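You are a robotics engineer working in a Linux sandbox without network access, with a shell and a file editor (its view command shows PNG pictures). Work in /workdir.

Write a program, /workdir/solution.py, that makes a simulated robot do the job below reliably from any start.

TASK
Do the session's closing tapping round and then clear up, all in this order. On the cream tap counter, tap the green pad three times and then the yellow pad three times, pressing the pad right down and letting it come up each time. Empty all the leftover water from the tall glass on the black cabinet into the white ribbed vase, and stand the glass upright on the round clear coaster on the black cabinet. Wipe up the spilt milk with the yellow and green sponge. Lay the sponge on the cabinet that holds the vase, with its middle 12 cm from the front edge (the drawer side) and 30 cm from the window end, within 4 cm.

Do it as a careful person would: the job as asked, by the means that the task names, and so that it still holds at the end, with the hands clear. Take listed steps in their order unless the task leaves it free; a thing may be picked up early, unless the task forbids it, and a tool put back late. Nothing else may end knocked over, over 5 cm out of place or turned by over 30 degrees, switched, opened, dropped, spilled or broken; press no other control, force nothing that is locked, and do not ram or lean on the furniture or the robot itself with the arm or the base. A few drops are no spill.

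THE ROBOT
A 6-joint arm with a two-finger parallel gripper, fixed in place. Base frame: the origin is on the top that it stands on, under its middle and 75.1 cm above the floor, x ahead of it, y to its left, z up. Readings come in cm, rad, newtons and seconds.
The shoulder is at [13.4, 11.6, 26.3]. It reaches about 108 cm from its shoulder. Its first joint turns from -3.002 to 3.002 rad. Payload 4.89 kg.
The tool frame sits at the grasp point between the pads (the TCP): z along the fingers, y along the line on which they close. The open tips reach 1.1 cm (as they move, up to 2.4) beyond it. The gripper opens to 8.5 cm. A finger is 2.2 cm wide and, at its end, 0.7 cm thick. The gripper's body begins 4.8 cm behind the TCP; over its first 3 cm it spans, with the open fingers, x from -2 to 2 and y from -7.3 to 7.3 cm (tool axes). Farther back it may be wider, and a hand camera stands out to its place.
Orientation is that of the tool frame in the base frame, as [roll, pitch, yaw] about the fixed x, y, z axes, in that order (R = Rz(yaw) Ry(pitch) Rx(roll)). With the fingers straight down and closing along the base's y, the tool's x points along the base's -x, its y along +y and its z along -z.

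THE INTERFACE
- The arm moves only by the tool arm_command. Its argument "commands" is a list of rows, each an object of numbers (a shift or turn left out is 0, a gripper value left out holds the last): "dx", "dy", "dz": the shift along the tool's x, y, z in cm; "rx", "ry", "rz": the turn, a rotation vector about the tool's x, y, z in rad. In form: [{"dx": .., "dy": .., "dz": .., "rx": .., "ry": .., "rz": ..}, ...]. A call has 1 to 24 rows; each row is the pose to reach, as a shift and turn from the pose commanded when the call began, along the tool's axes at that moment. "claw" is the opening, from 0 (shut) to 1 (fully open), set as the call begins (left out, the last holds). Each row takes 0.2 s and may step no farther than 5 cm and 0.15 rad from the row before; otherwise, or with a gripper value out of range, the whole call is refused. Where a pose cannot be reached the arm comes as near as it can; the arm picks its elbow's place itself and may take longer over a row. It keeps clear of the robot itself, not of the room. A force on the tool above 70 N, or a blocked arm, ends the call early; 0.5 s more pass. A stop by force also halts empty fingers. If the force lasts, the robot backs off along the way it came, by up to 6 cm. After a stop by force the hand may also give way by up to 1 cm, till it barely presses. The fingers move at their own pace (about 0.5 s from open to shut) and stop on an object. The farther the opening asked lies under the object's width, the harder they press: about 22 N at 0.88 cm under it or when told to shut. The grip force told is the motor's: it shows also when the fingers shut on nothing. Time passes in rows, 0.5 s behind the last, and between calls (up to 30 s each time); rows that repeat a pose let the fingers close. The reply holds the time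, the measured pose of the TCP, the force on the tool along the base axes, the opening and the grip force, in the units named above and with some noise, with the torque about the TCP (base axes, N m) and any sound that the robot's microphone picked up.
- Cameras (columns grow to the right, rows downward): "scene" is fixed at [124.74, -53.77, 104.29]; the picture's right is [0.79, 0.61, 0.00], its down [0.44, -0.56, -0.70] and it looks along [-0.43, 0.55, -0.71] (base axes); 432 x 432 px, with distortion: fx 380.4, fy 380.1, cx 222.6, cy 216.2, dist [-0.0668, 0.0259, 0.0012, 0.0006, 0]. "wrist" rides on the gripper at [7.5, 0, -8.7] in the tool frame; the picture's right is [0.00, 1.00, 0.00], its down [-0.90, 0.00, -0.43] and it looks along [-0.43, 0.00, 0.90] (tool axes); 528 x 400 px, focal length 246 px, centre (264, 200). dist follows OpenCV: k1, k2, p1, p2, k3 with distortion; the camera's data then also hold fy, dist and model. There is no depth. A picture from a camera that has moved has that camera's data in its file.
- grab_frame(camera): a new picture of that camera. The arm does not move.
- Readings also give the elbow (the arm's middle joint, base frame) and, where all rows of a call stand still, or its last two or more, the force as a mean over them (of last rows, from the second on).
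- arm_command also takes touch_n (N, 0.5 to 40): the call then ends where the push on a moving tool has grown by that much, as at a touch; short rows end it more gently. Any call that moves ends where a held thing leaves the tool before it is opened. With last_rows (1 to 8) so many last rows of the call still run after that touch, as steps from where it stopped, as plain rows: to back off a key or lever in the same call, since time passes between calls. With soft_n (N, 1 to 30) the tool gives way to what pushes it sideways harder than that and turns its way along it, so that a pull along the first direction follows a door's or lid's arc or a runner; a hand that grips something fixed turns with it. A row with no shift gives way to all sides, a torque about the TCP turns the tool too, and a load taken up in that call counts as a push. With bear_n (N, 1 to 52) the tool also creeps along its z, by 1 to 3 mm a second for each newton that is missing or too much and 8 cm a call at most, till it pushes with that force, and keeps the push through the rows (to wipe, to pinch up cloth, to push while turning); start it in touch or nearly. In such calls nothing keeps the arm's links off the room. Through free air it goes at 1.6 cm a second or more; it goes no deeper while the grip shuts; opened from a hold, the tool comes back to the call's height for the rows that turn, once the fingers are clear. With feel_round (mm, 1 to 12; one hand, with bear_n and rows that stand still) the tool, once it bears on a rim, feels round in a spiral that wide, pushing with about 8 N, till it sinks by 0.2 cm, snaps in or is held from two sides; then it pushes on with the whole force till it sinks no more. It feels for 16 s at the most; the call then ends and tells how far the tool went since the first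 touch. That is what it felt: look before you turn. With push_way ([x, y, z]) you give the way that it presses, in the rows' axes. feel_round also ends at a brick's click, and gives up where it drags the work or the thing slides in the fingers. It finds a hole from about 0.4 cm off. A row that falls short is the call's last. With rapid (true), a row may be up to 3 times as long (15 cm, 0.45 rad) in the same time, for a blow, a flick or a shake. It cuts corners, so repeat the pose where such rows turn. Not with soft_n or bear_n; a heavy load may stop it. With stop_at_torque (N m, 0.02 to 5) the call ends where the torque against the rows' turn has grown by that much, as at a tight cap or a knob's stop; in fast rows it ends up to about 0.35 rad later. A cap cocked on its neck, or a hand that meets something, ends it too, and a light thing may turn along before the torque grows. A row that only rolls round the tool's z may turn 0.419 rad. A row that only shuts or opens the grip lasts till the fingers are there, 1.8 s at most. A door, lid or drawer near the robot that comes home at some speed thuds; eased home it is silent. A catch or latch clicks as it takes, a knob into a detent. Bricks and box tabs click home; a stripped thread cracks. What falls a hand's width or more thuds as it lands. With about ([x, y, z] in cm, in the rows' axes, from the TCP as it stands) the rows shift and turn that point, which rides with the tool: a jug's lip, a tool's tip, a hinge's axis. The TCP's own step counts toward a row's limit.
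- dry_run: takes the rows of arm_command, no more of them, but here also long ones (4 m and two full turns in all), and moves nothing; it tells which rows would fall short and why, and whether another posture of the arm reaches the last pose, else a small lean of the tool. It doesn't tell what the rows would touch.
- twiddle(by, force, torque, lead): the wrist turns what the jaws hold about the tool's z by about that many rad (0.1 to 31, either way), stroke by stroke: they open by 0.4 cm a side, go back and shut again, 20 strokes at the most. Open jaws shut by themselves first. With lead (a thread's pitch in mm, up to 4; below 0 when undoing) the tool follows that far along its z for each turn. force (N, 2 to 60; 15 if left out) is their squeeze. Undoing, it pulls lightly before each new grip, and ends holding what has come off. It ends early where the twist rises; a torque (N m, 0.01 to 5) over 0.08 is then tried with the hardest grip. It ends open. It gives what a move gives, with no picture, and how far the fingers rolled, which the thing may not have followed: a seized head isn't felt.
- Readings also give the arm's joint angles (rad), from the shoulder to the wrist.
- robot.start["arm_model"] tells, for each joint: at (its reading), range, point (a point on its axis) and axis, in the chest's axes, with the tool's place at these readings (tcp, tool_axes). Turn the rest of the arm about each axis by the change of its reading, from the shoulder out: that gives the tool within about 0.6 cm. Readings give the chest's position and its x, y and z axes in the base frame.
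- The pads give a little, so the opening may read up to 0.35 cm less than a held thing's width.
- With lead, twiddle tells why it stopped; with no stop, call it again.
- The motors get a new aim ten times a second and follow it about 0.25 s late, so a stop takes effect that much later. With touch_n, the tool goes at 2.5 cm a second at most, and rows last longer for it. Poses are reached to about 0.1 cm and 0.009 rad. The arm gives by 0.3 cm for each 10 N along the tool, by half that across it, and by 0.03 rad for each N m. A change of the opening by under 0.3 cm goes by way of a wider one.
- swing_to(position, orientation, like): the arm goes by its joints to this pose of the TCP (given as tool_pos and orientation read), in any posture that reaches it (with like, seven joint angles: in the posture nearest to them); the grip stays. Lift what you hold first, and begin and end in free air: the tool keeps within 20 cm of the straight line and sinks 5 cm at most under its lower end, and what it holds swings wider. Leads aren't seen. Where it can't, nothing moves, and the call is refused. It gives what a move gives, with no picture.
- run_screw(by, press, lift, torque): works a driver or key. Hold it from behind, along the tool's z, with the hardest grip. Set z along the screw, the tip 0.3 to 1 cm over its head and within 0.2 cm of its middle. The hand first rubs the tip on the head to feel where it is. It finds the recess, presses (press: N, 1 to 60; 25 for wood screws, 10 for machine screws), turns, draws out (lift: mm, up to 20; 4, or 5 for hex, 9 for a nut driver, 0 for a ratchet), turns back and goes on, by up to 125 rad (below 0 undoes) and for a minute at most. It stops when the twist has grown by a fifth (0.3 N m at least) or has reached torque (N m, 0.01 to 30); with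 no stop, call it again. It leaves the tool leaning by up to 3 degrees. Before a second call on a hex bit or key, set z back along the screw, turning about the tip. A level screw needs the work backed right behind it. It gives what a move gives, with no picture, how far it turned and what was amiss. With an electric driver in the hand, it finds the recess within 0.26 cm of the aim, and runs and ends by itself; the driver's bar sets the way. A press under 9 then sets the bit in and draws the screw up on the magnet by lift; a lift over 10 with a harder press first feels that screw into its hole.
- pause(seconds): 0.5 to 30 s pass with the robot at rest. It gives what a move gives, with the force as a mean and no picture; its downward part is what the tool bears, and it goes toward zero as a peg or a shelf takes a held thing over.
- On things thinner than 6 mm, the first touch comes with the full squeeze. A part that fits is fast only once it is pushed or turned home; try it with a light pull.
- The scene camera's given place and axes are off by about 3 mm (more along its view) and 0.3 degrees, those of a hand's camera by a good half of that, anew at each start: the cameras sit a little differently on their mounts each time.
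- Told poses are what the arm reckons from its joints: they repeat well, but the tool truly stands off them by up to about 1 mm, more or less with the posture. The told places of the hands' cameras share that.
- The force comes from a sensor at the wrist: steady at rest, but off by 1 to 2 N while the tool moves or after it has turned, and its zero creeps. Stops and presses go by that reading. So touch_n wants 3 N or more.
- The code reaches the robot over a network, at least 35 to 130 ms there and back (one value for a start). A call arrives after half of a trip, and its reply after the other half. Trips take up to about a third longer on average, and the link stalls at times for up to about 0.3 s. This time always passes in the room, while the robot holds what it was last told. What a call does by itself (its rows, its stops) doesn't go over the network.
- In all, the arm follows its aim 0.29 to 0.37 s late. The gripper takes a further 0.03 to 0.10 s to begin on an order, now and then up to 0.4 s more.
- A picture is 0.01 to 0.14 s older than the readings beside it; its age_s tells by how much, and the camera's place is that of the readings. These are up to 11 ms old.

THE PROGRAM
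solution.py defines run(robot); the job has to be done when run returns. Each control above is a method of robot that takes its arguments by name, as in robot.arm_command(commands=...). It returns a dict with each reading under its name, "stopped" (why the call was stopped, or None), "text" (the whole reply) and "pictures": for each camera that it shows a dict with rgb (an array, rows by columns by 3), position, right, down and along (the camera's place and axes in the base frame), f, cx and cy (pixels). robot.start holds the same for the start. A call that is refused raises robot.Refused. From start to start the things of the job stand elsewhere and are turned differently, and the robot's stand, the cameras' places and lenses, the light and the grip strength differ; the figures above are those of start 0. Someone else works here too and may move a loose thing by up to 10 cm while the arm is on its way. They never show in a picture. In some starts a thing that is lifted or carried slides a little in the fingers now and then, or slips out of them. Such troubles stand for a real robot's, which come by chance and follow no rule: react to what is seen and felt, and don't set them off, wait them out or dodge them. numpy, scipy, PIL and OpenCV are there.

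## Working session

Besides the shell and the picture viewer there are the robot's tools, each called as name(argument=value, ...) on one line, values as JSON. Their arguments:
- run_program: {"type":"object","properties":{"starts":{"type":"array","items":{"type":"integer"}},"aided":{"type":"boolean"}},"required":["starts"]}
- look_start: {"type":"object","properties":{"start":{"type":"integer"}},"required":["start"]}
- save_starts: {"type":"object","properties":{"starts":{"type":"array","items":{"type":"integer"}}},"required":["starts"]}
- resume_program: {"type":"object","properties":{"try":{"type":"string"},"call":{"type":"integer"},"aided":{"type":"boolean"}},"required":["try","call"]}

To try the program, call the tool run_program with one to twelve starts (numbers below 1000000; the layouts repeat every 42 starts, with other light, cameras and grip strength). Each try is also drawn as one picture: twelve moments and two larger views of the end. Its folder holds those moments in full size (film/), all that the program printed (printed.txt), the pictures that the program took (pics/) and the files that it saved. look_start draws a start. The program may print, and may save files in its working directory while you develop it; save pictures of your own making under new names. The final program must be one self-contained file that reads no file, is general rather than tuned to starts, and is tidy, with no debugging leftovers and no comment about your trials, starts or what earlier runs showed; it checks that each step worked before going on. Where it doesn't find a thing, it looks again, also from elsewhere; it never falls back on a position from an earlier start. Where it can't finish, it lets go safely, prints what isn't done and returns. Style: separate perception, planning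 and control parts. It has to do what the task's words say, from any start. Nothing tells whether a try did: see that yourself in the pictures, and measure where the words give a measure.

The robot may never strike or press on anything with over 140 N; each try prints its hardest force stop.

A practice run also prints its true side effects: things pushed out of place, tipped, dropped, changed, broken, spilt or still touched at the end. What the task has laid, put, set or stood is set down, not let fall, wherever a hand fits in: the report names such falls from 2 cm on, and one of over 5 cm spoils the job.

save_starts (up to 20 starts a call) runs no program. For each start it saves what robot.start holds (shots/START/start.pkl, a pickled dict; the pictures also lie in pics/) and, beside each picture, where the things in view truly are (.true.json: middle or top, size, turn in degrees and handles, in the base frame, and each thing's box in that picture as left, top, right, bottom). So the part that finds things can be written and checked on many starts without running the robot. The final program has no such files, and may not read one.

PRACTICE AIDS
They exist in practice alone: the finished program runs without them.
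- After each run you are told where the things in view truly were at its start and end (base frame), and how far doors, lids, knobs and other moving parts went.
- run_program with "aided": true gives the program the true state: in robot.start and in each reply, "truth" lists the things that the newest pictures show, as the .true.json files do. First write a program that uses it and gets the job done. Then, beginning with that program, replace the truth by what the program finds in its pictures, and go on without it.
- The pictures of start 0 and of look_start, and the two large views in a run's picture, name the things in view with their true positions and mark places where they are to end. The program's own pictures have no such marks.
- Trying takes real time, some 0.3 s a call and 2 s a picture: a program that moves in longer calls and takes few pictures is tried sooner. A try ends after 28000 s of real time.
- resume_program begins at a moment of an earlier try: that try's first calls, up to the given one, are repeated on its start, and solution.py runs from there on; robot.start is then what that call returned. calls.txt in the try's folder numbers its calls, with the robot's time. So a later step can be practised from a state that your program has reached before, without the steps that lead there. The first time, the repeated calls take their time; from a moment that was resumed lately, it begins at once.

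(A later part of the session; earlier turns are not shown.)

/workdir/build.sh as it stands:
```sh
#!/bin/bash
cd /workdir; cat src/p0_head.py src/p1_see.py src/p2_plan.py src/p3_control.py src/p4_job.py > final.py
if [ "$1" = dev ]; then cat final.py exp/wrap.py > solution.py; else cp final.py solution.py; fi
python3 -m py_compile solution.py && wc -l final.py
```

```bash
cd /workdir; cat src/p3_control.py; echo ------; sed -n 1,260p src/p4_job.py
```

```text
# ======================================================================================
# Control
# ======================================================================================

class Arm:
    """Sends poses to the robot as rows and keeps its latest readings."""

    MAX_ROWS = 24
    # Paces, as the most cm and rad in a row.
    FAST, CARRY, RUB, CAREFUL = (4.6, 0.11), (2.6, 0.07), (1.5, 0.04), (1.2, 0.05)

    def __init__(self, robot):
        self.robot, self.clicks = robot, 0
        self.read(robot.start)

    def read(self, reply):
        self.pose = shift(reply["tool_pos"])
        self.pose[:3, :3] = Rotation.from_euler("xyz", reply["orientation"]).as_matrix()
        self.force = np.array(reply["force"])
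        self.gap, self.squeeze = reply["finger_gap"], reply["grip_force"]
        self.stopped = reply["stopped"] or ("out of reach" in reply["text"] and "a pose was out of reach")
        self.clicks += "click" in str(reply.get("heard"))

    def send(self, poses, **options):
        """One call through these poses. Tells whether it ran to its end."""
        steps = np.c_[placed(inverse(self.pose), origin(poses)), turn_between(self.pose, poses)]
        rows = [dict(zip(("dx", "dy", "dz", "rx", "ry", "rz"), map(float, step))) for step in steps]
        self.read(self.robot.arm_command(commands=rows, **options))
        return not self.stopped

    def follow(self, poses, pace, **options):
        """Go from here along the poses, easing in and out of every call."""
        poses = np.concatenate([self.pose[None], poses])
        rows = np.maximum(norm(np.diff(origin(poses), axis=0)) / pace[0],
                          norm(turn_between(poses[:-1], poses[1:])) / pace[1])
        progress = np.r_[0.0, np.cumsum(rows + 1e-6)]
        ease = 3
        calls = int(np.ceil(progress[-1] / (self.MAX_ROWS - ease - 1)))
        for begin, end in itertools.pairwise(np.linspace(0, progress[-1], calls + 1)):
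            speed = np.convolve(np.ones(int(np.ceil(end - begin))), np.ones(ease))
            places = np.interp(begin + (end - begin) * np.cumsum(speed) / speed.sum(), progress, range(len(poses)))
            index = np.minimum(places.astype(int), len(poses) - 2)
            if not self.send(np.array([blend(poses[i], poses[i + 1], at - i) for i, at in zip(index, places)]),
                             **options):
                raise Setback(self.stopped)

    def travel(self, legs, pace):
        for leg in legs:
            self.follow(leg[1:], pace)

    def move(self, goal, pace=CARRY, **options):
        self.follow(goal[None], pace, **options)

    def move_by(self, offset, pace=CARRY):
        self.move(shift(offset) @ self.pose, pace)

    def feel(self, offset, force, step):
        """Go by the offset, `step` cm a row, till the push has grown by `force`. Tells whether it did."""
        goal = shift(offset) @ self.pose
        count = int(np.ceil(norm(offset) / step))
        poses = blend(self.pose, goal, np.arange(1, count + 1) / count)
        return not all(self.send(poses[i:i + self.MAX_ROWS], touch_n=force) for i in range(0, count, self.MAX_ROWS))

    def rub(self, poses, force):
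        """Go along the poses, at whatever height makes the sensor read this push from below."""
        level = shift((self.pose[2, 3] - poses[:, 2, 3])[:, None] * Z) @ poses
        self.follow(level, self.RUB, bear_n=max(force, 1.0), push_way=(self.pose[:3, :3].T @ -Z).tolist())

    def claw(self, opening):
        self.read(self.robot.arm_command(commands=[{}] * 5, claw=opening))

    def pinch(self, opening):
        """Close gently, in small steps, from fully open."""
        for step in np.linspace(0.85, opening, 5):
            self.read(self.robot.arm_command(commands=[{}], claw=float(step)))

    def rest(self, seconds):
        self.read(self.robot.pause(seconds=seconds))

    def weight(self):
        """What the tool bears, as a mean at rest."""
        self.rest(1.5)
        return -self.force[2]

    def picture(self, camera):
        return self.robot.grab_frame(camera=camera)["pictures"][camera]
------


# ======================================================================================
# The job
# ======================================================================================

@dataclass
class Held:
    """What the hand holds. `grip` is the tool's pose in its frame, `home` where it was taken from,
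    `bias` its true pose in the frame in which the hand's camera shows it, and `firm` whether to work with it."""
    name: str
    grip: np.ndarray
    home: np.ndarray
    bias: np.ndarray = None
    firm: bool = True


class Job:
    """The steps. Each checks its result and can be begun anew after a setback."""

    ATTEMPTS = 5
    # Spots in the cabinet's frame with the distance, elevation and azimuth from which to look at them.
    SURVEY = (([-72, 32, 0], 48, 1.25, 1.3), ([-50, 32, 0], 48, 1.2, 1.4), ([-26, 16, 0], 50, 1.25, 1.0))
    SECOND_SURVEY = (([-35, 30, 0], 42, 0.9, 1.2), ([-58, 36, 0], 38, 0.9, 1.0), ([-76, 30, 0], 38, 1.0, 0.9),
                     ([-55, 12, 0], 45, 1.4, 1.6))

    def __init__(self, robot):
        self.robot, self.arm, self.layout = robot, Arm(robot), Layout()
        self.sight, self.planner = Sight(self.layout), Planner(Kinematics(robot.start), self.layout)
        self.held, self.view = None, None
        self.taps, self.poured = {"green": 0, "yellow": 0}, False

    def run(self):
        steps = [("look over the cabinet", self.survey),
                 ("tap the green pad three times", lambda: self.tap("green")),
                 ("tap the yellow pad three times", lambda: self.tap("yellow")),
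                 ("empty the glass into the vase", self.empty_glass),
                 ("stand the glass on the coaster", self.stand_glass),
                 ("wipe up the milk", self.wipe),
                 ("lay the sponge in its place", self.lay_sponge)]
        for index, (_, step) in enumerate(steps):
            try:
                self.attempt(step)
            except (Setback, Unfinished, self.robot.Refused) as reason:
                self.let_go()
                print(f"Stopped: {reason}. Not done: {'; '.join(words for words, _ in steps[index:])}.")
                return
        print("The job is done.")

    def attempt(self, step):
        for _ in range(self.ATTEMPTS - 1):
            try:
                return step()
            except Setback:
                self.recover()
        step()

    # ---- looking ----

    def prepared(self, camera, data):
        """A picture without the robot, and without a sponge that it holds."""
        picture = Picture(data)
        hidden = [] if camera == "wrist" else self.planner.robot_bodies(self.arm.pose)
        if self.held and (camera == "scene" or self.held.name == "sponge"):
            hidden.append(body(self.held.name, self.held_pose(), 1.0))
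        return (picture.without_fingers(self.arm.gap) if camera == "wrist" else picture).without(hidden)

    def picture(self, camera):
        return self.prepared(camera, self.arm.picture(camera))

    def look(self):
        """Take a picture from the hand, and measure in it how a held glass lies in the fingers."""
        data = self.arm.picture("wrist")
        self.view = self.prepared("wrist", data)
        if self.held and self.held.name == "glass":
            held = self.held
            seen = self.sight.slipped_glass(Picture(data), self.held_pose() @ inverse(held.bias), held.grip[2, 3])
            if seen is not None:
                held.grip = inverse(seen @ held.bias) @ self.arm.pose
        return self.view

    def tour(self, stations):
        """Pictures by both cameras from each of the stations that the arm can reach."""
        pictures = []
        for spot, distance, elevation, azimuth in stations:
            if self.view_from(placed(self.layout.cabinet, spot), distance, elevation, azimuth):
                pictures += [self.look(), self.picture("scene")]
        return pictures

    def view_from(self, target, distance, elevation, azimuth, off_axis=(0.0, 0.25)):
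        """Go where the hand's camera shows the target; tells whether there is such a place."""
        azimuth = azimuth + yaw_of(self.layout.cabinet)
        if self.held and self.held.name == "glass":
            pose = self.planner.upright_viewpoint(target, distance, azimuth, self.held.grip)
        else:
            pose = self.planner.viewpoint(target, distance, elevation, azimuth, self.load(), off_axis)
            pose = None if pose is None else pose @ inverse(self.grip())
        if pose is not None:
            self.go(pose)
        return pose is not None

    def missing(self):
        names = [name for name in ("vase", "counter", "sponge", "glass", "milk", "coaster")
                 if name not in self.layout.things and not (self.held and self.held.name == name)]
        return [name for name in names if name != "milk" or self.layout.milk is None]

    def take_in(self, pictures, names):
        for name in names:
            if name == "milk":
                self.sight.find_milk(pictures)
            else:
                self.sight.find(name, pictures)

    def survey(self):
        """Find the cabinet from where the arm stands, then everything on it from above."""
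        if self.layout.cabinet is None:
            pictures = [self.picture("scene"), self.look()]
            self.take_in(pictures, ("vase", "counter", "sponge"))
            self.sight.find_cabinet(pictures[0])
            if self.layout.cabinet is not None:
                self.sight.measure_cabinet(pictures)
            if self.layout.cabinet is None:
                self.arm.move(shift(3 * Z) @ self.arm.pose @ turn(2, 0.5))
                raise Setback("the cabinet was not found")
        pictures = self.tour(self.SURVEY)
        self.sight.measure_cabinet(pictures)
        if self.layout.cabinet is None:
            raise Setback("the cabinet's edges were not found")
        self.take_in(pictures, ("vase", "counter", "sponge", "glass", "milk", "coaster"))
        if self.missing():
            self.take_in(self.tour(self.SECOND_SURVEY) + pictures, self.missing())
        self.layout.surveyed = "glass" in self.layout.things and "vase" in self.layout.things

    def need(self, *names):
        """Search afresh, from several sides, for those of these things whose place is unknown."""
        pictures = []
        for stations in (self.SURVEY, self.SECOND_SURVEY):
            if set(names) & set(self.missing()):
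                pictures += self.tour(stations)
                self.take_in(pictures, self.missing())
        for name in set(names) & set(self.missing()):
            raise Unfinished(f"the {name} was not found")
        self.layout.surveyed = not {"glass", "vase"} & set(self.missing())

    def seek(self, name):
        """Look for a thing round its last place from other sides, and failing that everywhere."""
        for distance, elevation, azimuth in ((36, 1.0, 1.4), (34, 0.9, 0.8)):
            if (self.view_from(self.planner.place_of(name), distance, elevation, azimuth)
                    and self.sight.track(name, self.look())):
                return
        del self.layout.things[name]
        self.layout.surveyed = name not in ("glass", "vase")
        self.need(name)

    # ---- moving ----

    def grip(self):
        return self.held.grip if self.held else np.eye(4)

    def held_pose(self):
        return self.arm.pose @ inverse(self.grip())

    def load(self):
        return carried(self.held.name, self.held.grip) if self.held else None

    def still_held(self):
        return self.arm.gap > 5.5 if self.held.name == "glass" else self.arm.squeeze > 1.2

    def check_hold(self):
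        if self.held and not self.still_held():
            raise Setback(f"the {self.held.name} slipped out of the fingers")

    def go(self, goal):
        """Bring the held thing, or else the tool, to a pose by a clear way."""
        if apart(self.held_pose(), goal)[0] < 0.1 and apart(self.held_pose(), goal)[1] < 0.02:
            return
        if self.held and self.held.name == "glass":
            self.arm.travel(self.planner.upright_way(self.held_pose(), goal, self.grip(), self.load()), Arm.CARRY)
        else:
            self.arm.travel(self.planner.free_way(self.arm.pose, goal @ self.grip(), self.load()), Arm.FAST)
        self.check_hold()

    def follow(self, poses, pace=Arm.CAREFUL, **options):
        self.arm.follow(poses @ self.grip(), pace, **options)
        self.check_hold()

    def room_along(self, way, name):
        return self.planner.path_margin(way @ self.grip(), self.load(), (name,), True)

    def approach(self, name, plan, stops):
        """Go along the way that plan() gives to a thing, as far as the last of the stops, and look at each.
        Small errors are made good where there is room; otherwise the way is planned anew. Returns the way."""
        for attempt in range(self.ATTEMPTS):
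            self.need(name)
            self.sight.notice_moves(self.picture("scene"))
            way, grip = plan(), self.grip()
            room = min(self.room_along(way, name), 1.0) - 0.4
            self.go(way[0])
            for before, stop in itertools.pairwise([0] + stops):
                if stop:
                    self.follow(way[before:stop + 1])
                last = self.layout.things[name]
                seen = self.sight.track(name, self.look())
                changes = np.array([apart(last, self.layout.things[name]), apart(grip, self.grip())])
                if not seen or (changes > (1.5, 0.15)).any():
                    break
                mended = self.layout.things[name] @ inverse(last) @ way
                if self.room_along(mended, name) > room:
                    way = mended
                elif changes[:, 0].sum() > 0.3 * attempt:
                    break
            else:
                return way
            if stop:
                self.follow(way[stop::-1])
            if not seen:
                self.seek(name)
        raise Unfinished(f"the {name} could not be approached")

    def lower(self, depth, force=3.0):
        """Lower what is held till it rests on something."""
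        if not self.arm.feel(-depth * Z, force, 0.12):
            raise Setback(f"the {self.held.name} did not come to rest")
        self.check_hold()

    def release(self):
        """Open the hand; the thing is then taken to stand where it was held."""
        pose = self.held_pose()
        height = COASTER_FLOOR if self.held.name == "glass" and self.over_coaster(origin(pose), 4.0) else 0.0
        self.layout.things[self.held.name] = stance(flat(origin(pose)) + height * Z, yaw_of(pose))
        self.held = None
        self.arm.claw(1.0)

    def over_coaster(self, point, within):
        return "coaster" in self.layout.things and norm(flat(point - self.planner.place_of("coaster"))) < within

    def draw_back(self):
        """Take the empty hand straight back and then up, as far as there is room."""
        for offset in (-6 * self.arm.pose[:3, 2], 6 * Z):
            if self.planner.margin(shift(offset) @ self.arm.pose, None, tuple(self.layout.things), True) > 0:
                self.arm.move_by(offset, Arm.CAREFUL)

    def recover(self):
        """After a setback: note a thing that was lost, and get clear to begin anew."""
        if self.layout.cabinet is None:
            return
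        if self.held and self.still_held():
            if self.planner.margin(shift(2 * Z) @ self.arm.pose, self.load(), low=True) > 0:
                self.arm.move_by(2 * Z, Arm.CAREFUL)
            return
        lost = self.held.name if self.held else None
        if lost:
            self.release()
        self.draw_back()
        if lost:
            self.seek(lost)

    def let_go(self):
        """Put down what is held, without letting it fall, and take the hand away."""
        try:
```

```bash
cd /workdir; sed -n 260,460p src/p4_job.py; echo -----; cat exp/wrap.py
```

```text
        try:
            self.recover()
            if self.held and self.held.name == "glass":
                self.put_glass_back()
            elif self.held:
                self.set_sponge_down(*self.planner.sponge_rest(self.grip()))
        except (Setback, Unfinished, self.robot.Refused) as reason:
            print(f"The hand could not be cleared: {reason}.")

    # ---- the tapping round ----

    def tap(self, colour):
        self.need("counter")
        self.arm.claw(0.0)
        while self.taps[colour] < TAPS:
            above, near = self.approach("counter", lambda: self.planner.tap_way(colour), [0])
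            before, clicks = self.sight.needle(self.view), self.arm.clicks
            self.follow(np.array([above, near]), Arm.CARRY)
            if self.arm.feel(-2.6 * Z, 10.0, 0.15):
                self.arm.move_by(-0.3 * Z)
            self.arm.move(above)
            after = self.sight.needle(self.look())
            advanced = None not in (before, after) and wrap(before - after) > DIAL_STEP / 2
            if not advanced and self.arm.clicks == clicks:
                raise Setback(f"a tap on the {colour} pad was not counted")
            self.taps[colour] += 1

    # ---- the glass ----

    def take_glass(self):
        if self.held:
            return
        self.need("glass", "vase", "coaster")
        self.arm.claw(1.0)
        way = self.approach("glass", lambda: self.planner.glass_grip(not self.poured), [0, 1])
        self.follow(way[1:])
        self.arm.claw(0.0)
        standing = stance(self.planner.place_of("glass"), bearing(self.arm.pose[:3, 2]))
        seen = self.sight.gripped_glass(Picture(self.arm.picture("wrist")), standing)
        if seen is None or abs(self.arm.gap - 2 * GLASS_RADIUS) > 0.6:
            self.arm.claw(1.0)
            raise Setback("the fingers did not close on the glass")
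        depth, between = placed(inverse(standing), [origin(seen), origin(self.arm.pose)])
        glass = standing @ shift(depth * X + between * Y)
        home = self.layout.things.pop("glass")
        self.held = Held("glass", inverse(glass) @ self.arm.pose, home, inverse(seen) @ glass)
        self.follow(shift([1.2 * Z]) @ glass)
        self.look()
        if self.held_pose()[2, 3] < glass[2, 3] + 0.2:
            self.release()
            raise Setback("the glass did not come up with the hand")

    def empty_glass(self):
        if self.held and self.planner.pour(self.grip())[1] < 0:
            self.put_glass_back()
        self.take_glass()
        way = self.approach("vase", self.plan_pour, [0, 50])
        self.follow(way[50:51])
        full = self.arm.weight()
        for pause in (3.0, 5.0):
            try:
                if not self.arm.send(way[55::5] @ self.grip()):
                    raise Setback(self.arm.stopped)
                self.arm.rest(pause)
                self.look()
                upended = self.held_pose()[2, 2] < np.cos(np.radians(102))
            finally:
                reached = np.argmax(way[:, :3, 2] @ self.held_pose()[:3, 2])
                self.follow(way[max(reached, 50):49:-1], (2.0, 0.08))
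            if upended and full - self.arm.weight() > 1.5:
                break
        self.follow(way[50::-1], (2.0, 0.08))
        if not upended:
            raise Setback("the glass was not tipped far enough")
        self.poured = True

    def plan_pour(self):
        return self.planner.pour_way(self.grip())

    def set_glass_down(self, way):
        """From the start of the way: bring the glass over its place, lower it, let go and draw back."""
        self.follow(way)
        self.lower(way[-1][2, 3] + 1.0)
        standing, grip = stance(origin(self.held_pose()), yaw_of(way[-1])), self.grip()
        self.release()
        self.follow(standing @ shift(REACH_IN[-2::-1]) @ grip)

    def put_glass_back(self):
        way = self.planner.glass_way(origin(self.held.home), self.grip())
        self.go(way[0])
        self.set_glass_down(way)

    def plan_standing(self):
        return self.planner.glass_way(self.planner.place_of("coaster"), self.grip())

    def stand_glass(self):
        self.take_glass()
        way = self.approach("coaster", self.plan_standing, [0, 1])
        self.set_glass_down(way[1:])
        if not self.sight.track("glass", self.look()):
            self.seek("glass")
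        self.sight.track("coaster", self.view)
        if not self.over_coaster(self.planner.place_of("glass"), 1.5):
            raise Setback("the glass does not stand in the middle of the coaster")

    # ---- the sponge ----

    def take_sponge(self):
        if self.held:
            return

        def plan():
            nonlocal grip, firm
            way, grip, firm = self.planner.sponge_grip()
            return way

        grip = firm = None
        self.arm.claw(1.0)
        above, pick = self.approach("sponge", plan, [0])
        self.arm.move(above)
        if self.arm.feel(origin(pick) - origin(above), 5.0, 0.5) and apart(self.arm.pose, pick)[0] > 1.0:
            raise Setback("the fingers met something above the sponge")
        self.arm.pinch(0.42 if firm else 0.6)
        self.held = Held("sponge", grip, self.layout.things.pop("sponge"), firm=firm)
        self.arm.move(above)
        self.check_hold()

    def touch_down(self, pose):
        """Bring the sponge down on the cabinet. Returns the weight that was read just before it touched."""
        self.go(shift(4.5 * Z) @ pose)
        self.follow(shift([1.8 * Z]) @ pose, Arm.CARRY)
        tare = self.arm.weight()
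        self.lower(3.5)
        return tare

    def take_sponge_firmly(self):
        """Where the sponge can only be taken awkwardly, first bring it to a handier spot."""
        for _ in range(self.ATTEMPTS):
            self.take_sponge()
            if self.held.firm:
                return
            self.set_sponge_down(*self.planner.sponge_stopover(self.grip()))
        raise Unfinished("the sponge could not be gripped squarely")

    def wipe(self):
        self.need("milk")
        self.take_sponge_firmly()
        self.sight.notice_moves(self.picture("scene"))
        lanes = self.planner.strokes(self.grip())
        tare = self.touch_down(lanes[0, 0])
        for lane in lanes:
            self.arm.rub(lane @ self.grip(), 5.0 - tare)
            self.check_hold()
        self.arm.move_by(5 * Z)
        left = self.look_for_milk()
        if len(left) > 1:
            self.layout.milk = left
            raise Setback("some milk is left")

    def look_for_milk(self):
        """What is left of the spill, as seen past the sponge from one side or from several."""
        pictures = []
        for distance, elevation, beside in ((34, 1.3, 0.6), (34, 1.3, -0.6), (40, 1.0, 0.6)):
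            if self.view_from(self.layout.milk.mean(0), distance, elevation, 1.4, (beside, 0.25)):
                pictures.append(self.look())
                left = self.sight.milk_left(pictures)
                if left is not None:
                    return left
        raise Setback("the wiped place could not be seen")

    def set_sponge_down(self, pose, margin):
        """Lay it down and rise from it. Where it clings to a finger, strip it off sideways."""
        self.planner.require(margin, "lay the sponge down")
        self.touch_down(pose)
        self.release()
        down, lift = self.arm.pose, 4.5
        for aside in (0.0, 2.0, -2.0, 3.0, -3.0):
            beside = down @ shift(aside * Y)
            self.arm.follow(np.array([down, beside, shift(lift * Z) @ beside]), Arm.CAREFUL)
            if not self.sight.sponge_clings(self.look(), lift):
                return
        raise Setback("the sponge clings to a finger")

    def lay_sponge(self):
        self.take_sponge()
        self.sight.notice_moves(self.picture("scene"))
        self.set_sponge_down(*self.planner.sponge_rest(self.grip()))
        self.seek("sponge")
        if norm(self.planner.place_of("sponge") - placed(self.layout.cabinet, SPONGE_GOAL)) > 2.6:
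            raise Setback("the sponge lies beside its place")


def run(robot):
    Job(robot).run()
-----


# ---------------- development wrapper (logs only; the job never reads the truth) ----------------
import pickle,sys,time
LOG=[]
def run(robot):
    T={};S={'rel':None,'clock':0,'J':None}
    NM={'vase':'ribbed vase','glass':'tall glass','coaster':'glass coaster','sponge':'sponge','counter':'yellow tapping pad'}
    def step():
        f=sys._getframe(2);o=[]
        while f:
            n=f.f_code.co_name
            if n in('survey','tap','take_glass','empty_glass','stand_glass','take_sponge','wipe','lay_sponge','seek','need','recover','let_go','approach'): o.append(n)
            f=f.f_back
        return '/'.join(o[::-1])
    def upd(rep,A):
        J=S['J'];held=NM[J.held.name] if J and J.held else None;S['clock']=rep.get('clock',S['clock'])
        if not held: S['rel']=None
        for t in rep.get('truth',[]):
            n=t['name']
            if n in T and n in NM.values():
                if n==held:
                    rel=placed(inverse(A.pose),t['centre'])
                    if S['rel'] is not None and norm(rel-S['rel'])>(0.55 if n!='sponge' else 1.1): print('  SLID',n,step(),S['clock'],S['rel'].round(1),'->',rel.round(1),'tcp',origin(A.pose).round(0),'gap',A.gap,t.get('tilt',''))
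                    S['rel']=rel
                elif norm(np.array(t['centre'])-T[n]['centre'])>0.9: print('  MOVED',n,step(),S['clock'],T[n]['centre'],'->',t['centre'],'tcp',origin(A.pose).round(0))
            T[n]=t
    rd,pc,rec,trk,ml,ap=Arm.read,Arm.picture,Job.recover,Sight.track,Sight.milk_left,Sight.notice_moves
    def read(A,rep):
        rd(A,rep);upd(rep,A)
        if rep['stopped'] and 'as much as was asked' not in rep['stopped']: print('  STOP',step(),rep['clock'],rep['stopped'][:150])
        if rep.get('heard') and rep['heard']!='click': print('  HEARD',rep['heard'],step(),rep['clock'])
        for k in rep:
            if 'leant' in k: print('  LEANT',k,step(),rep['clock'])
        if any('out of reach' in k for k in rep): print('  REACH',step(),rep['clock'])
    def picture(A,cam):
        rep=robot.grab_frame(camera=cam);upd(rep,A);J=S['J']
        LOG.append(dict(tag=step(),name=cam,cam=rep['pictures'][cam],truth=dict(T),pose=A.pose.copy(),gap=A.gap,layout=copy.deepcopy(J.layout.__dict__),held=copy.deepcopy(J.held.__dict__) if J.held else None,clock=S['clock']))
        return rep['pictures'][cam]
    def recover(J):
        print('  SETBACK',step(),S['clock'],repr(sys.exc_info()[1])[:150],'log',len(LOG));rec(J)
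    def off(name,pose):
        if NM[name] not in T: return 0
        return float(norm(flat(placed(pose,[0,-4,0] if name=='counter' else [0,0,0])-T[NM[name]]['centre'])))
    def track(s,name,p):
        last=s.layout.things[name];ok=trk(s,name,p);e=off(name,s.layout.things[name]);d=apart(last,s.layout.things[name])[0]
        if not ok or e>0.8 or d>1.5: print('  TRACK',name,step(),'seen',ok,'err %.1f jump %.1f'%(e,d),'log',len(LOG)-1)
        return ok
    def notice(s,p):
        old=dict(s.layout.things);ap(s,p)
        for n in old:
            if old[n] is not s.layout.things[n]: print('  NOTICED',n,step(),'err %.1f'%off(n,s.layout.things[n]),'log',len(LOG)-1)
    def milk_left(s,p):
        r=ml(s,p)
        if r is None or len(r): print('  milk left',r if r is None else len(r),'log',len(LOG)-1)
        return r
    Arm.read,Arm.picture,Job.recover,Sight.track,Sight.milk_left,Sight.notice_moves=read,picture,recover,track,milk_left,notice
    td,tk=Job.touch_down,Job.take_glass
    def touch_down(J,p):
        t=td(J,p);print('  tare %.1f'%t,'gap',J.arm.gap,'sq',J.arm.squeeze,'firm',J.held.firm);return t
    def take_glass(J):
        was=J.held;tk(J)
        if not was: print('  glass grip h %.1f pitch %.0f'%(J.held.grip[2,3],np.degrees(np.arcsin(-J.held.grip[2,2]))))
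    Job.touch_down,Job.take_glass=touch_down,take_glass
    sc=Sight.sponge_clings
    def clings(s,p,l):
        r=sc(s,p,l)
        if r or T['sponge']['centre'][2]>2: print('  CLINGS',r,T['sponge']['centre'],'log',len(LOG)-1)
        return r
    Sight.sponge_clings=clings
    J=S['J']=Job(robot);sv=J.survey
    def survey():
        sv();c=T.get('right cabinet top')
        if c:
            e=inverse(stance(c['top'],np.radians(c['yaw']))@shift([46,-26,0]))@J.layout.cabinet
            print('survey: cab',origin(e)[:2].round(1),'%.1f'%np.degrees(yaw_of(e)),*['%s %.1f'%(n,off(n,p)) for n,p in J.layout.things.items()],'milk',None if J.layout.milk is None else (placed(inverse(J.layout.cabinet),J.layout.milk.mean(0))[:2].round(0).tolist(),round(len(J.layout.milk)*.16)),'pics',len(LOG))
    J.survey=survey
    try: J.run()
    finally:
        pickle.dump(LOG,open('log.pkl','wb'))
        if 'tall glass' in T and 'right cabinet top' in T:
            c=T['right cabinet top'];print('end: glass-coaster',(np.array(T['tall glass']['centre'])-T['glass coaster']['centre'])[:2].round(1),'tilt',T['tall glass']['tilt'],'sponge',placed(inverse(stance(c['top'],np.radians(c['yaw']))@shift([46,-26,0])),T['sponge']['centre']).round(1),'cpu %.0f'%time.process_time())
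```

```bash
cd /workdir; ./build.sh dev
```

```text
1544 final.py
```

run_program(starts=[60,82,52,17,37,61,14,22,34,35], aided=true)

```text
start 60: the program ran to its end; ended at 310 s after 173 calls; force stops 0; side effects: none; picture: runs/038_start60/film.png
truly, at the start (base frame, cm): green tapping pad middle [45.5, -4.0, 4.3], slid to -0.0 (shut 0.0, open 0.6); yellow tapping pad middle [52.5, -4.0, 4.3], slid to -0.0 (shut 0.0, open 0.6); tall glass middle [69.6, 19.5, 7.9], turned -74.0 degrees; ribbed vase middle [104.0, 17.9, 13.6], turned 0.0 degrees; glass coaster middle [69.0, 33.4, 0.5], turned 172.0 degrees; sponge middle [102.5, 0.2, 1.6]; right cabinet top top [82.9, 13.0, 0.0], turned 0.0 degrees
truly, at the end (base frame, cm): green tapping pad middle [45.5, -4.0, 4.3], slid to -0.0 (shut 0.0, open 0.6); yellow tapping pad middle [52.5, -4.0, 4.3], slid to -0.0 (shut 0.0, open 0.6); tall glass middle [68.8, 33.9, 8.4], turned -96.0 degrees; ribbed vase middle [104.0, 17.9, 13.6], turned 0.0 degrees; glass coaster middle [69.0, 33.4, 0.5], turned 172.0 degrees; sponge middle [98.1, -0.2, 1.6]; right cabinet top top [82.9, 13.0, 0.0], turned 0.0 degrees; red tapping pad middle [59.5, -4.0, 4.3], slid to -0.0 (shut 0.0, open 0.6); zero button middle [57.8, 2.8, 4.2], slid to -0.0 (shut 0.0, open 0.6)
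truly, parts that move: green tapping pad slides from 0 (shut) to 6 (open) mm: -0 at the start, -0 to 6 on the way, -0 at the end; yellow tapping pad slides from 0 (shut) to 6 (open) mm: -0 at the start, -0 to 6 on the way, -0 at the end; red tapping pad slides from 0 (shut) to 6 (open) mm: -0 at the start, -0 to -0 on the way, -0 at the end; zero button slides from 0 (shut) to 6 (open) mm: -0 at the start, -0 to -0 on the way, -0 at the end; counter pointer turns from 0 (shut) to 243 (open) degrees: 0 at the start, 0 to 72.9 on the way, 72.9 at the end; right cabinet upper drawer slides from 0 (shut) to 400 (open) mm: 0 at the start, 0 to 0 on the way, 0 at the end
survey: cab [-0.5  0.9] -0.0 vase 0.4 counter 0.3 sponge 0.5 glass 0.6 coaster 0.7 milk ([-46.0, 11.0], 44) pics 8
  glass grip h 9.6 pitch 24
  SLID tall glass empty_glass 149.8 [-2.2  0.1  1. ] -> [-2.6  0.   1.5] tcp [91.  4. 30.] gap 6.67 2
  tare -1.6 gap 5.11 sq 4.5 firm False
  tare -0.6 gap 3.78 sq 8.0 firm True
  tare 0.5 gap 3.78 sq 8.0 firm True
The job is done.
end: glass-coaster [-0.2  0.5] tilt 0 sponge [-30.8  12.8   1.6] cpu 23

start 82: the program ran to its end; ended at 307 s after 178 calls; force stops 0; side effects: none; picture: runs/038_start82/film.png
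truly, at the start (base frame, cm): green tapping pad middle [47.5, -4.0, 4.3], slid to -0.0 (shut 0.0, open 0.6); yellow tapping pad middle [54.5, -4.0, 4.3], slid to -0.0 (shut 0.0, open 0.6); tall glass middle [81.7, 13.0, 7.9], turned 36.0 degrees; ribbed vase middle [110.6, 17.9, 13.6], turned 7.0 degrees; glass coaster middle [76.3, 27.1, 0.5], turned -39.0 degrees; sponge middle [110.9, -3.9, 1.6]; right cabinet top top [82.9, 13.0, 0.0], turned 0.0 degrees
truly, at the end (base frame, cm): tall glass middle [76.6, 27.3, 8.4], turned 41.0 degrees; ribbed vase middle [110.6, 17.9, 13.6], turned 7.0 degrees; glass coaster middle [76.3, 27.1, 0.5], turned -39.0 degrees; sponge middle [98.1, -0.9, 1.6]; right cabinet top top [82.9, 13.0, 0.0], turned 0.0 degrees; tap counter middle [54.5, 0.0, 1.8], turned 0.0 degrees
truly, parts that move: green tapping pad slides from 0 (shut) to 6 (open) mm: -0 at the start, -0 to 6 on the way, -0 at the end; yellow tapping pad slides from 0 (shut) to 6 (open) mm: -0 at the start, -0 to 6 on the way, -0 at the end; zero button slides from 0 (shut) to 6 (open) mm: -0 at the start, -0 to -0 on the way, -0 at the end; red tapping pad slides from 0 (shut) to 6 (open) mm: -0 at the start, -0 to -0 on the way, -0 at the end; counter pointer turns from 0 (shut) to 243 (open) degrees: 0 at the start, 0 to 72.9 on the way, 72.9 at the end; right cabinet upper drawer slides from 0 (shut) to 400 (open) mm: 0 at the start, 0 to 0 on the way, 0 at the end
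survey: cab [-0.7  0.2] 0.1 vase 1.1 counter 0.7 sponge 0.8 glass 0.2 coaster 0.4 milk ([-46.0, 12.0], 47) pics 8
  glass grip h 9.5 pitch 24
  SETBACK  108.6 Setback('there is no room to pour') log 34
  glass grip h 9.5 pitch 18
  tare -0.1 gap 5.11 sq 4.4 firm False
  tare 0.7 gap 3.84 sq 9.0 firm True
  tare -0.4 gap 3.84 sq 9.1 firm True
The job is done.
end: glass-coaster [0.3 0.2] tilt 0 sponge [-30.8  12.1   1.6] cpu 24

start 52: the program ran to its end; ended at 285 s after 167 calls; force stops 0; side effects: none; picture: runs/038_start52/film.png
truly, at the start (base frame, cm): green tapping pad middle [52.6, -4.0, 4.3], slid to -0.0 (shut 0.0, open 0.6); yellow tapping pad middle [59.6, -4.0, 4.3], slid to -0.0 (shut 0.0, open 0.6); tall glass middle [71.9, 30.6, 7.9], turned 89.0 degrees; ribbed vase middle [111.1, 17.9, 13.6], turned 0.0 degrees; glass coaster middle [54.5, 19.4, 0.5], turned -14.0 degrees; sponge middle [108.8, -0.1, 1.6]; right cabinet top top [82.9, 13.0, 0.0], turned 0.0 degrees
truly, at the end (base frame, cm): green tapping pad middle [52.6, -4.0, 4.3], slid to -0.0 (shut 0.0, open 0.6); yellow tapping pad middle [59.6, -4.0, 4.3], slid to -0.0 (shut 0.0, open 0.6); tall glass middle [54.1, 19.8, 8.4], turned 113.0 degrees; ribbed vase middle [111.1, 17.9, 13.6], turned 0.0 degrees; sponge middle [98.8, -0.4, 1.6]; right cabinet top top [82.9, 13.0, 0.0], turned 0.0 degrees; red tapping pad middle [66.6, -4.0, 4.3], slid to -0.0 (shut 0.0, open 0.6); tap counter middle [59.6, 0.0, 1.8], turned 0.0 degrees
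truly, parts that move: green tapping pad slides from 0 (shut) to 6 (open) mm: -0 at the start, -0 to 6 on the way, -0 at the end; yellow tapping pad slides from 0 (shut) to 6 (open) mm: -0 at the start, -0 to 6 on the way, -0 at the end; red tapping pad slides from 0 (shut) to 6 (open) mm: -0 at the start, -0 to -0 on the way, -0 at the end; zero button slides from 0 (shut) to 6 (open) mm: -0 at the start, -0 to -0 on the way, -0 at the end; counter pointer turns from 0 (shut) to 243 (open) degrees: 0 at the start, 0 to 72.9 on the way, 72.9 at the end; right cabinet upper drawer slides from 0 (shut) to 400 (open) mm: 0 at the start, 0 to 0 on the way, 0 at the end
survey: cab [-0.4  0.6] -0.1 vase 1.1 counter 0.4 sponge 0.3 glass 0.3 coaster 0.8 milk ([-46.0, 12.0], 48) pics 8
  glass grip h 9.5 pitch 18
  TRACK vase empty_glass/approach seen True err 0.4 jump 1.5 log 32
  tare 1.7 gap 5.08 sq 3.6 firm False
  tare -0.0 gap 3.72 sq 8.5 firm True
  tare 0.3 gap 3.67 sq 7.8 firm True
The job is done.
end: glass-coaster [-0.4  0.4] tilt 0 sponge [-30.1  12.6   1.6] cpu 23

start 17: the program ran to its end; ended at 276 s after 158 calls; force stops 0; side effects: none; picture: runs/038_start17/film.png
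truly, at the start (base frame, cm): green tapping pad middle [49.8, -4.0, 4.3], slid to -0.0 (shut 0.0, open 0.6); yellow tapping pad middle [56.8, -4.0, 4.3], slid to -0.0 (shut 0.0, open 0.6); tall glass middle [79.5, 10.4, 7.9], turned -47.0 degrees; ribbed vase middle [108.3, 17.9, 13.6], turned 0.0 degrees; glass coaster middle [74.1, 26.6, 0.5], turned 62.0 degrees; sponge middle [104.3, -1.1, 1.6]; right cabinet top top [87.9, 13.0, 0.0], turned 0.0 degrees
truly, at the end (base frame, cm): green tapping pad middle [49.8, -4.0, 4.3], slid to -0.0 (shut 0.0, open 0.6); yellow tapping pad middle [56.8, -4.0, 4.3], slid to -0.0 (shut 0.0, open 0.6); tall glass middle [74.1, 27.0, 8.4], turned -33.0 degrees; ribbed vase middle [108.3, 17.9, 13.6], turned 0.0 degrees; glass coaster middle [74.1, 26.6, 0.5], turned 62.0 degrees; sponge middle [103.3, -0.9, 1.6]; right cabinet top top [87.9, 13.0, 0.0], turned 0.0 degrees; tap counter middle [56.8, 0.0, 1.8], turned 0.0 degrees
truly, parts that move: green tapping pad slides from 0 (shut) to 6 (open) mm: -0 at the start, -0 to 6 on the way, -0 at the end; yellow tapping pad slides from 0 (shut) to 6 (open) mm: -0 at the start, -0 to 6 on the way, -0 at the end; zero button slides from 0 (shut) to 6 (open) mm: -0 at the start, -0 to -0 on the way, -0 at the end; red tapping pad slides from 0 (shut) to 6 (open) mm: -0 at the start, -0 to -0 on the way, -0 at the end; counter pointer turns from 0 (shut) to 243 (open) degrees: 0 at the start, 0 to 72.9 on the way, 72.9 at the end; right cabinet upper drawer slides from 0 (shut) to 400 (open) mm: 0 at the start, 0 to 0 on the way, 0 at the end
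survey: cab [-0.4  0.3] 0.2 vase 1.2 counter 0.7 sponge 0.5 glass 0.3 coaster 0.3 milk ([-46.0, 12.0], 47) pics 8
  glass grip h 9.5 pitch 18
  tare -1.4 gap 5.32 sq 3.9 firm False
  tare -0.2 gap 3.85 sq 8.0 firm True
  milk left None log 45
  tare 0.2 gap 3.85 sq 7.9 firm True
The job is done.
end: glass-coaster [0.  0.4] tilt 0 sponge [-30.6  12.1   1.6] cpu 20

start 37: the program ran to its end; ended at 253 s after 143 calls; force stops 0; side effects: none; picture: runs/038_start37/film.png
truly, at the start (base frame, cm): green tapping pad middle [35.1, -14.0, 4.3], slid to -0.0 (shut 0.0, open 0.6); yellow tapping pad middle [42.1, -14.0, 4.3], slid to -0.0 (shut 0.0, open 0.6); tall glass middle [75.5, 19.5, 7.9], turned 56.0 degrees; ribbed vase middle [94.9, 8.8, 13.6], turned -88.0 degrees; glass coaster middle [69.9, 4.2, 0.5], turned 94.0 degrees; sponge middle [94.7, -12.5, 1.6]; right cabinet top top [72.9, 3.0, 0.0], turned 0.0 degrees
truly, at the end (base frame, cm): green tapping pad middle [35.1, -14.0, 4.3], slid to -0.0 (shut 0.0, open 0.6); yellow tapping pad middle [42.1, -14.0, 4.3], slid to -0.0 (shut 0.0, open 0.6); tall glass middle [69.8, 4.2, 8.4], turned 85.0 degrees; ribbed vase middle [94.9, 8.8, 13.6], turned -88.0 degrees; glass coaster middle [69.9, 4.2, 0.5], turned 94.0 degrees; sponge middle [89.2, -10.3, 1.6]; right cabinet top top [72.9, 3.0, 0.0], turned 0.0 degrees; red tapping pad middle [49.1, -14.0, 4.3], slid to -0.0 (shut 0.0, open 0.6); zero button middle [47.4, -7.2, 4.2], slid to -0.0 (shut 0.0, open 0.6)
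truly, parts that move: green tapping pad slides from 0 (shut) to 6 (open) mm: -0 at the start, -0 to 6 on the way, -0 at the end; yellow tapping pad slides from 0 (shut) to 6 (open) mm: -0 at the start, -0 to 6 on the way, -0 at the end; zero button slides from 0 (shut) to 6 (open) mm: -0 at the start, -0 to -0 on the way, -0 at the end; red tapping pad slides from 0 (shut) to 6 (open) mm: -0 at the start, -0 to -0 on the way, -0 at the end; counter pointer turns from 0 (shut) to 243 (open) degrees: 0 at the start, 0 to 72.9 on the way, 72.9 at the end; right cabinet upper drawer slides from 0 (shut) to 400 (open) mm: 0 at the start, 0 to 0 on the way, 0 at the end
survey: cab [0.3 1. ] 0.4 vase 0.7 counter 0.3 sponge 0.3 glass 0.2 coaster 0.0 milk ([-47.0, 11.0], 47) pics 8
  glass grip h 9.6 pitch 18
  tare 1.0 gap 3.8 sq 8.0 firm True
  milk left None log 45
  tare -0.2 gap 3.88 sq 7.9 firm True
The job is done.
end: glass-coaster [-0.1  0. ] tilt 0 sponge [-29.7  12.7   1.6] cpu 23

start 61: the program ran to its end; ended at 275 s after 161 calls; force stops 0; side effects: none; picture: runs/038_start61/film.png
truly, at the start (base frame, cm): green tapping pad middle [20.5, -33.2, 4.2], slid to -0.0 (shut 0.0, open 0.6); yellow tapping pad middle [25.5, -38.2, 4.2], slid to -0.0 (shut 0.0, open 0.6); tall glass middle [54.4, -36.0, 7.9], turned -24.0 degrees; ribbed vase middle [82.0, -63.5, 13.6], turned 131.0 degrees; glass coaster middle [62.2, -27.6, 0.5], turned -30.0 degrees; sponge middle [70.1, -81.4, 1.6]; right cabinet top top [60.8, -49.4, 0.0], turned -45.0 degrees
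truly, at the end (base frame, cm): tall glass middle [62.4, -27.4, 8.4], turned -23.0 degrees; ribbed vase middle [82.0, -63.5, 13.6], turned 131.0 degrees; glass coaster middle [62.2, -27.6, 0.5], turned -30.0 degrees; sponge middle [63.3, -69.9, 1.6]; right cabinet top top [60.8, -49.4, 0.0], turned -45.0 degrees
truly, parts that move: green tapping pad slides from 0 (shut) to 6 (open) mm: -0 at the start, -0 to 6 on the way, -0 at the end; yellow tapping pad slides from 0 (shut) to 6 (open) mm: -0 at the start, -0 to 6 on the way, -0 at the end; zero button slides from 0 (shut) to 6 (open) mm: -0 at the start, -0 to -0 on the way, -0 at the end; red tapping pad slides from 0 (shut) to 6 (open) mm: -0 at the start, -0 to -0 on the way, -0 at the end; counter pointer turns from 0 (shut) to 243 (open) degrees: 0 at the start, 0 to 72.9 on the way, 72.9 at the end; right cabinet upper drawer slides from 0 (shut) to 400 (open) mm: 0 at the start, 0 to 0 on the way, 0 at the end
survey: cab [0.  1.2] -0.1 vase 1.5 counter 0.4 sponge 0.5 glass 0.2 coaster 0.2 milk ([-46.0, 11.0], 47) pics 8
  glass grip h 9.5 pitch 24
  TRACK vase empty_glass/approach seen True err 0.2 jump 1.7 log 32
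  tare -0.1 gap 5.15 sq 4.1 firm False
  tare -0.6 gap 3.8 sq 8.7 firm True
  tare 0.1 gap 3.8 sq 9.2 firm True
The job is done.
end: glass-coaster [0.2 0.2] tilt 0 sponge [-29.7  13.3   1.6] cpu 24

start 14: the program ran to its end; ended at 271 s after 153 calls; force stops 0; side effects: none; picture: runs/038_start14/film.png
truly, at the start (base frame, cm): green tapping pad middle [44.4, -4.0, 4.3], slid to -0.0 (shut 0.0, open 0.6); yellow tapping pad middle [51.4, -4.0, 4.3], slid to -0.0 (shut 0.0, open 0.6); tall glass middle [82.7, 11.6, 7.9], turned -144.0 degrees; ribbed vase middle [102.9, 17.9, 13.6], turned 0.0 degrees; glass coaster middle [76.3, 27.4, 0.5], turned 57.0 degrees; sponge middle [106.5, -1.1, 1.6]
truly, at the end (base frame, cm): green tapping pad middle [44.4, -4.0, 4.3], slid to -0.0 (shut 0.0, open 0.6); yellow tapping pad middle [51.4, -4.0, 4.3], slid to -0.0 (shut 0.0, open 0.6); tall glass middle [76.1, 27.4, 8.4], turned -128.0 degrees; ribbed vase middle [102.9, 17.9, 13.6], turned 0.0 degrees; glass coaster middle [76.3, 27.4, 0.5], turned 57.0 degrees; sponge middle [99.0, -0.2, 1.6]; right cabinet top top [82.9, 13.0, 0.0], turned 0.0 degrees; red tapping pad middle [58.4, -4.0, 4.3], slid to -0.0 (shut 0.0, open 0.6); zero button middle [56.7, 2.8, 4.2], slid to -0.0 (shut 0.0, open 0.6)
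truly, parts that move: green tapping pad slides from 0 (shut) to 6 (open) mm: -0 at the start, -0 to 6 on the way, -0 at the end; yellow tapping pad slides from 0 (shut) to 6 (open) mm: -0 at the start, -0 to 6 on the way, -0 at the end; red tapping pad slides from 0 (shut) to 6 (open) mm: -0 at the start, -0 to -0 on the way, -0 at the end; zero button slides from 0 (shut) to 6 (open) mm: -0 at the start, -0 to -0 on the way, -0 at the end; counter pointer turns from 0 (shut) to 243 (open) degrees: 0 at the start, 0 to 72.9 on the way, 72.9 at the end; right cabinet upper drawer slides from 0 (shut) to 400 (open) mm: 0 at the start, 0 to 0 on the way, 0 at the end
  glass grip h 9.6 pitch 23
  tare 7.5 gap 5.07 sq 4.5 firm False
  tare 0.1 gap 3.74 sq 9.1 firm True
  tare 0.3 gap 3.74 sq 9.0 firm True
The job is done.
end: glass-coaster [-0.2  0. ] tilt 0 sponge [-29.9  12.8   1.6] cpu 22

start 22: the program ran to its end; ended at 289 s after 163 calls; force stops 0; side effects: none; picture: runs/038_start22/film.png
truly, at the start (base frame, cm): green tapping pad middle [40.8, -9.0, 3.9], slid to -0.0 (shut 0.0, open 0.6); yellow tapping pad middle [47.8, -9.0, 4.1], slid to -0.0 (shut 0.0, open 0.6); tall glass middle [65.6, 13.0, 7.9], turned 111.0 degrees; ribbed vase middle [99.4, 12.9, 13.6], turned 0.0 degrees; glass coaster middle [70.9, 25.3, 0.5], turned 56.0 degrees; sponge middle [99.8, -6.6, 1.6]; right cabinet top top [82.9, 8.0, 0.0], turned 0.0 degrees
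truly, at the end (base frame, cm): green tapping pad middle [40.8, -9.0, 3.9], slid to -0.0 (shut 0.0, open 0.6); yellow tapping pad middle [47.8, -9.0, 4.1], slid to -0.0 (shut 0.0, open 0.6); tall glass middle [70.8, 25.5, 8.4], turned 90.0 degrees; ribbed vase middle [99.4, 12.9, 13.6], turned 0.0 degrees; glass coaster middle [70.9, 25.3, 0.5], turned 56.0 degrees; sponge middle [99.6, -5.3, 1.6]; right cabinet top top [82.9, 8.0, 0.0], turned 0.0 degrees; red tapping pad middle [54.8, -9.0, 4.2], slid to -0.0 (shut 0.0, open 0.6)
truly, parts that move: green tapping pad slides from 0 (shut) to 6 (open) mm: -0 at the start, -0 to 6 on the way, -0 at the end; yellow tapping pad slides from 0 (shut) to 6 (open) mm: -0 at the start, -0 to 6 on the way, -0 at the end; zero button slides from 0 (shut) to 6 (open) mm: -0 at the start, -0 to -0 on the way, -0 at the end; red tapping pad slides from 0 (shut) to 6 (open) mm: -0 at the start, -0 to -0 on the way, -0 at the end; counter pointer turns from 0 (shut) to 243 (open) degrees: 0.1 at the start, 0.1 to 72.9 on the way, 72.9 at the end
survey: cab [0.4 0.6] 0.1 vase 0.4 counter 0.4 sponge 0.1 glass 0.6 coaster 0.2 milk ([-47.0, 11.0], 50) pics 8
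  glass grip h 9.5 pitch 18
  tare 3.4 gap 5.28 sq 4.6 firm False
  tare -0.2 gap 3.8 sq 8.8 firm True
  milk left None log 47
  tare -0.2 gap 3.76 sq 8.4 firm True
The job is done.
end: glass-coaster [-0.1  0.2] tilt 0 sponge [-29.3  12.7   1.6] cpu 22

start 34: the program ran to its end; ended at 277 s after 154 calls; force stops 0; side effects: none; picture: runs/038_start34/film.png
truly, at the start (base frame, cm): green tapping pad middle [51.5, -4.0, 4.3], slid to -0.0 (shut 0.0, open 0.6); yellow tapping pad middle [58.5, -4.0, 4.3], slid to -0.0 (shut 0.0, open 0.6); tall glass middle [79.6, 21.5, 7.9], turned 39.0 degrees; ribbed vase middle [109.9, 17.9, 13.6], turned 0.0 degrees; glass coaster middle [59.3, 16.4, 0.5], turned 61.0 degrees; sponge middle [105.9, -2.1, 1.6]; right cabinet top top [87.9, 13.0, 0.0], turned 0.0 degrees
truly, at the end (base frame, cm): green tapping pad middle [51.5, -4.0, 4.3], slid to -0.0 (shut 0.0, open 0.6); yellow tapping pad middle [58.5, -4.0, 4.3], slid to -0.0 (shut 0.0, open 0.6); tall glass middle [59.1, 16.4, 8.4], turned 73.0 degrees; ribbed vase middle [109.9, 17.9, 13.6], turned 0.0 degrees; sponge middle [102.9, -0.5, 1.6]; right cabinet top top [87.9, 13.0, 0.0], turned 0.0 degrees; red tapping pad middle [65.5, -4.0, 4.3], slid to -0.0 (shut 0.0, open 0.6); zero button middle [63.8, 2.8, 4.2], slid to -0.0 (shut 0.0, open 0.6)
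truly, parts that move: green tapping pad slides from 0 (shut) to 6 (open) mm: -0 at the start, -0 to 6 on the way, -0 at the end; yellow tapping pad slides from 0 (shut) to 6 (open) mm: -0 at the start, -0 to 6 on the way, -0 at the end; zero button slides from 0 (shut) to 6 (open) mm: -0 at the start, -0 to -0 on the way, -0 at the end; red tapping pad slides from 0 (shut) to 6 (open) mm: -0 at the start, -0 to -0 on the way, -0 at the end; counter pointer turns from 0 (shut) to 243 (open) degrees: 0 at the start, 0 to 72.9 on the way, 72.9 at the end; right cabinet upper drawer slides from 0 (shut) to 400 (open) mm: 0 at the start, 0 to 0 on the way, 0 at the end
survey: cab [-0.9  0.7] 0.1 vase 0.4 counter 0.3 sponge 0.3 glass 0.3 coaster 0.1 milk ([-46.0, 11.0], 48) pics 8
  glass grip h 9.5 pitch 24
  tare -4.0 gap 5.24 sq 4.4 firm False
  tare -0.1 gap 3.8 sq 7.9 firm True
  tare 0.7 gap 3.8 sq 8.2 firm True
The job is done.
end: glass-coaster [-0.2  0. ] tilt 0 sponge [-31.   12.5   1.6] cpu 19

start 35: the program ran to its end; ended at 265 s after 154 calls; force stops 0; side effects: none; picture: runs/038_start35/film.png
truly, at the start (base frame, cm): green tapping pad middle [39.7, -9.0, 4.3], slid to -0.0 (shut 0.0, open 0.6); yellow tapping pad middle [46.7, -9.0, 4.3], slid to -0.0 (shut 0.0, open 0.6); tall glass middle [48.2, 11.8, 7.9], turned -16.0 degrees; ribbed vase middle [98.2, 12.9, 13.6], turned 0.0 degrees; glass coaster middle [38.4, 25.5, 0.5], turned -83.0 degrees; sponge middle [102.8, -7.9, 1.6]; right cabinet top top [77.9, 8.0, 0.0], turned 0.0 degrees
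truly, at the end (base frame, cm): green tapping pad middle [39.7, -9.0, 4.3], slid to -0.0 (shut 0.0, open 0.6); yellow tapping pad middle [46.7, -9.0, 4.3], slid to -0.0 (shut 0.0, open 0.6); tall glass middle [38.4, 25.4, 8.4], turned 30.0 degrees; ribbed vase middle [98.2, 12.9, 13.6], turned 0.0 degrees; sponge middle [93.1, -5.1, 1.6]; right cabinet top top [77.9, 8.0, 0.0], turned 0.0 degrees; red tapping pad middle [53.7, -9.0, 4.3], slid to -0.0 (shut 0.0, open 0.6)
truly, parts that move: green tapping pad slides from 0 (shut) to 6 (open) mm: -0 at the start, -0 to 6 on the way, -0 at the end; yellow tapping pad slides from 0 (shut) to 6 (open) mm: -0 at the start, -0 to 6 on the way, -0 at the end; red tapping pad slides from 0 (shut) to 6 (open) mm: -0 at the start, -0 to -0 on the way, -0 at the end; zero button slides from 0 (shut) to 6 (open) mm: -0 at the start, -0 to -0 on the way, -0 at the end; counter pointer turns from 0 (shut) to 243 (open) degrees: 0 at the start, 0 to 72.9 on the way, 72.9 at the end; right cabinet upper drawer slides from 0 (shut) to 400 (open) mm: 0 at the start, 0 to 0 on the way, 0 at the end
survey: cab [-0.8  0.5] -0.8 vase 0.6 counter 0.5 sponge 0.9 glass 0.4 coaster 1.4 milk ([-46.0, 11.0], 44) pics 8
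  glass grip h 9.5 pitch 24
  tare -0.0 gap 4.97 sq 3.9 firm False
  tare 0.9 gap 3.73 sq 8.4 firm True
  tare 0.3 gap 3.73 sq 8.5 firm True
The job is done.
end: glass-coaster [ 0.  -0.1] tilt 0 sponge [-30.8  12.9   1.6] cpu 24
```

```bash
cd /workdir; ls runs/038_start17 runs/038_start17/film | head -40
```

```text
runs/038_start17:
calls.txt
film
film.png
log.pkl
pics
printed.txt
solution.py

runs/038_start17/film:
00_0s.png
01_13s.png
02_28s.png
03_43s.png
04_63s.png
05_84s.png
06_104s.png
07_130s.png
08_164s.png
09_202s.png
10_240s.png
11_276s.png
```

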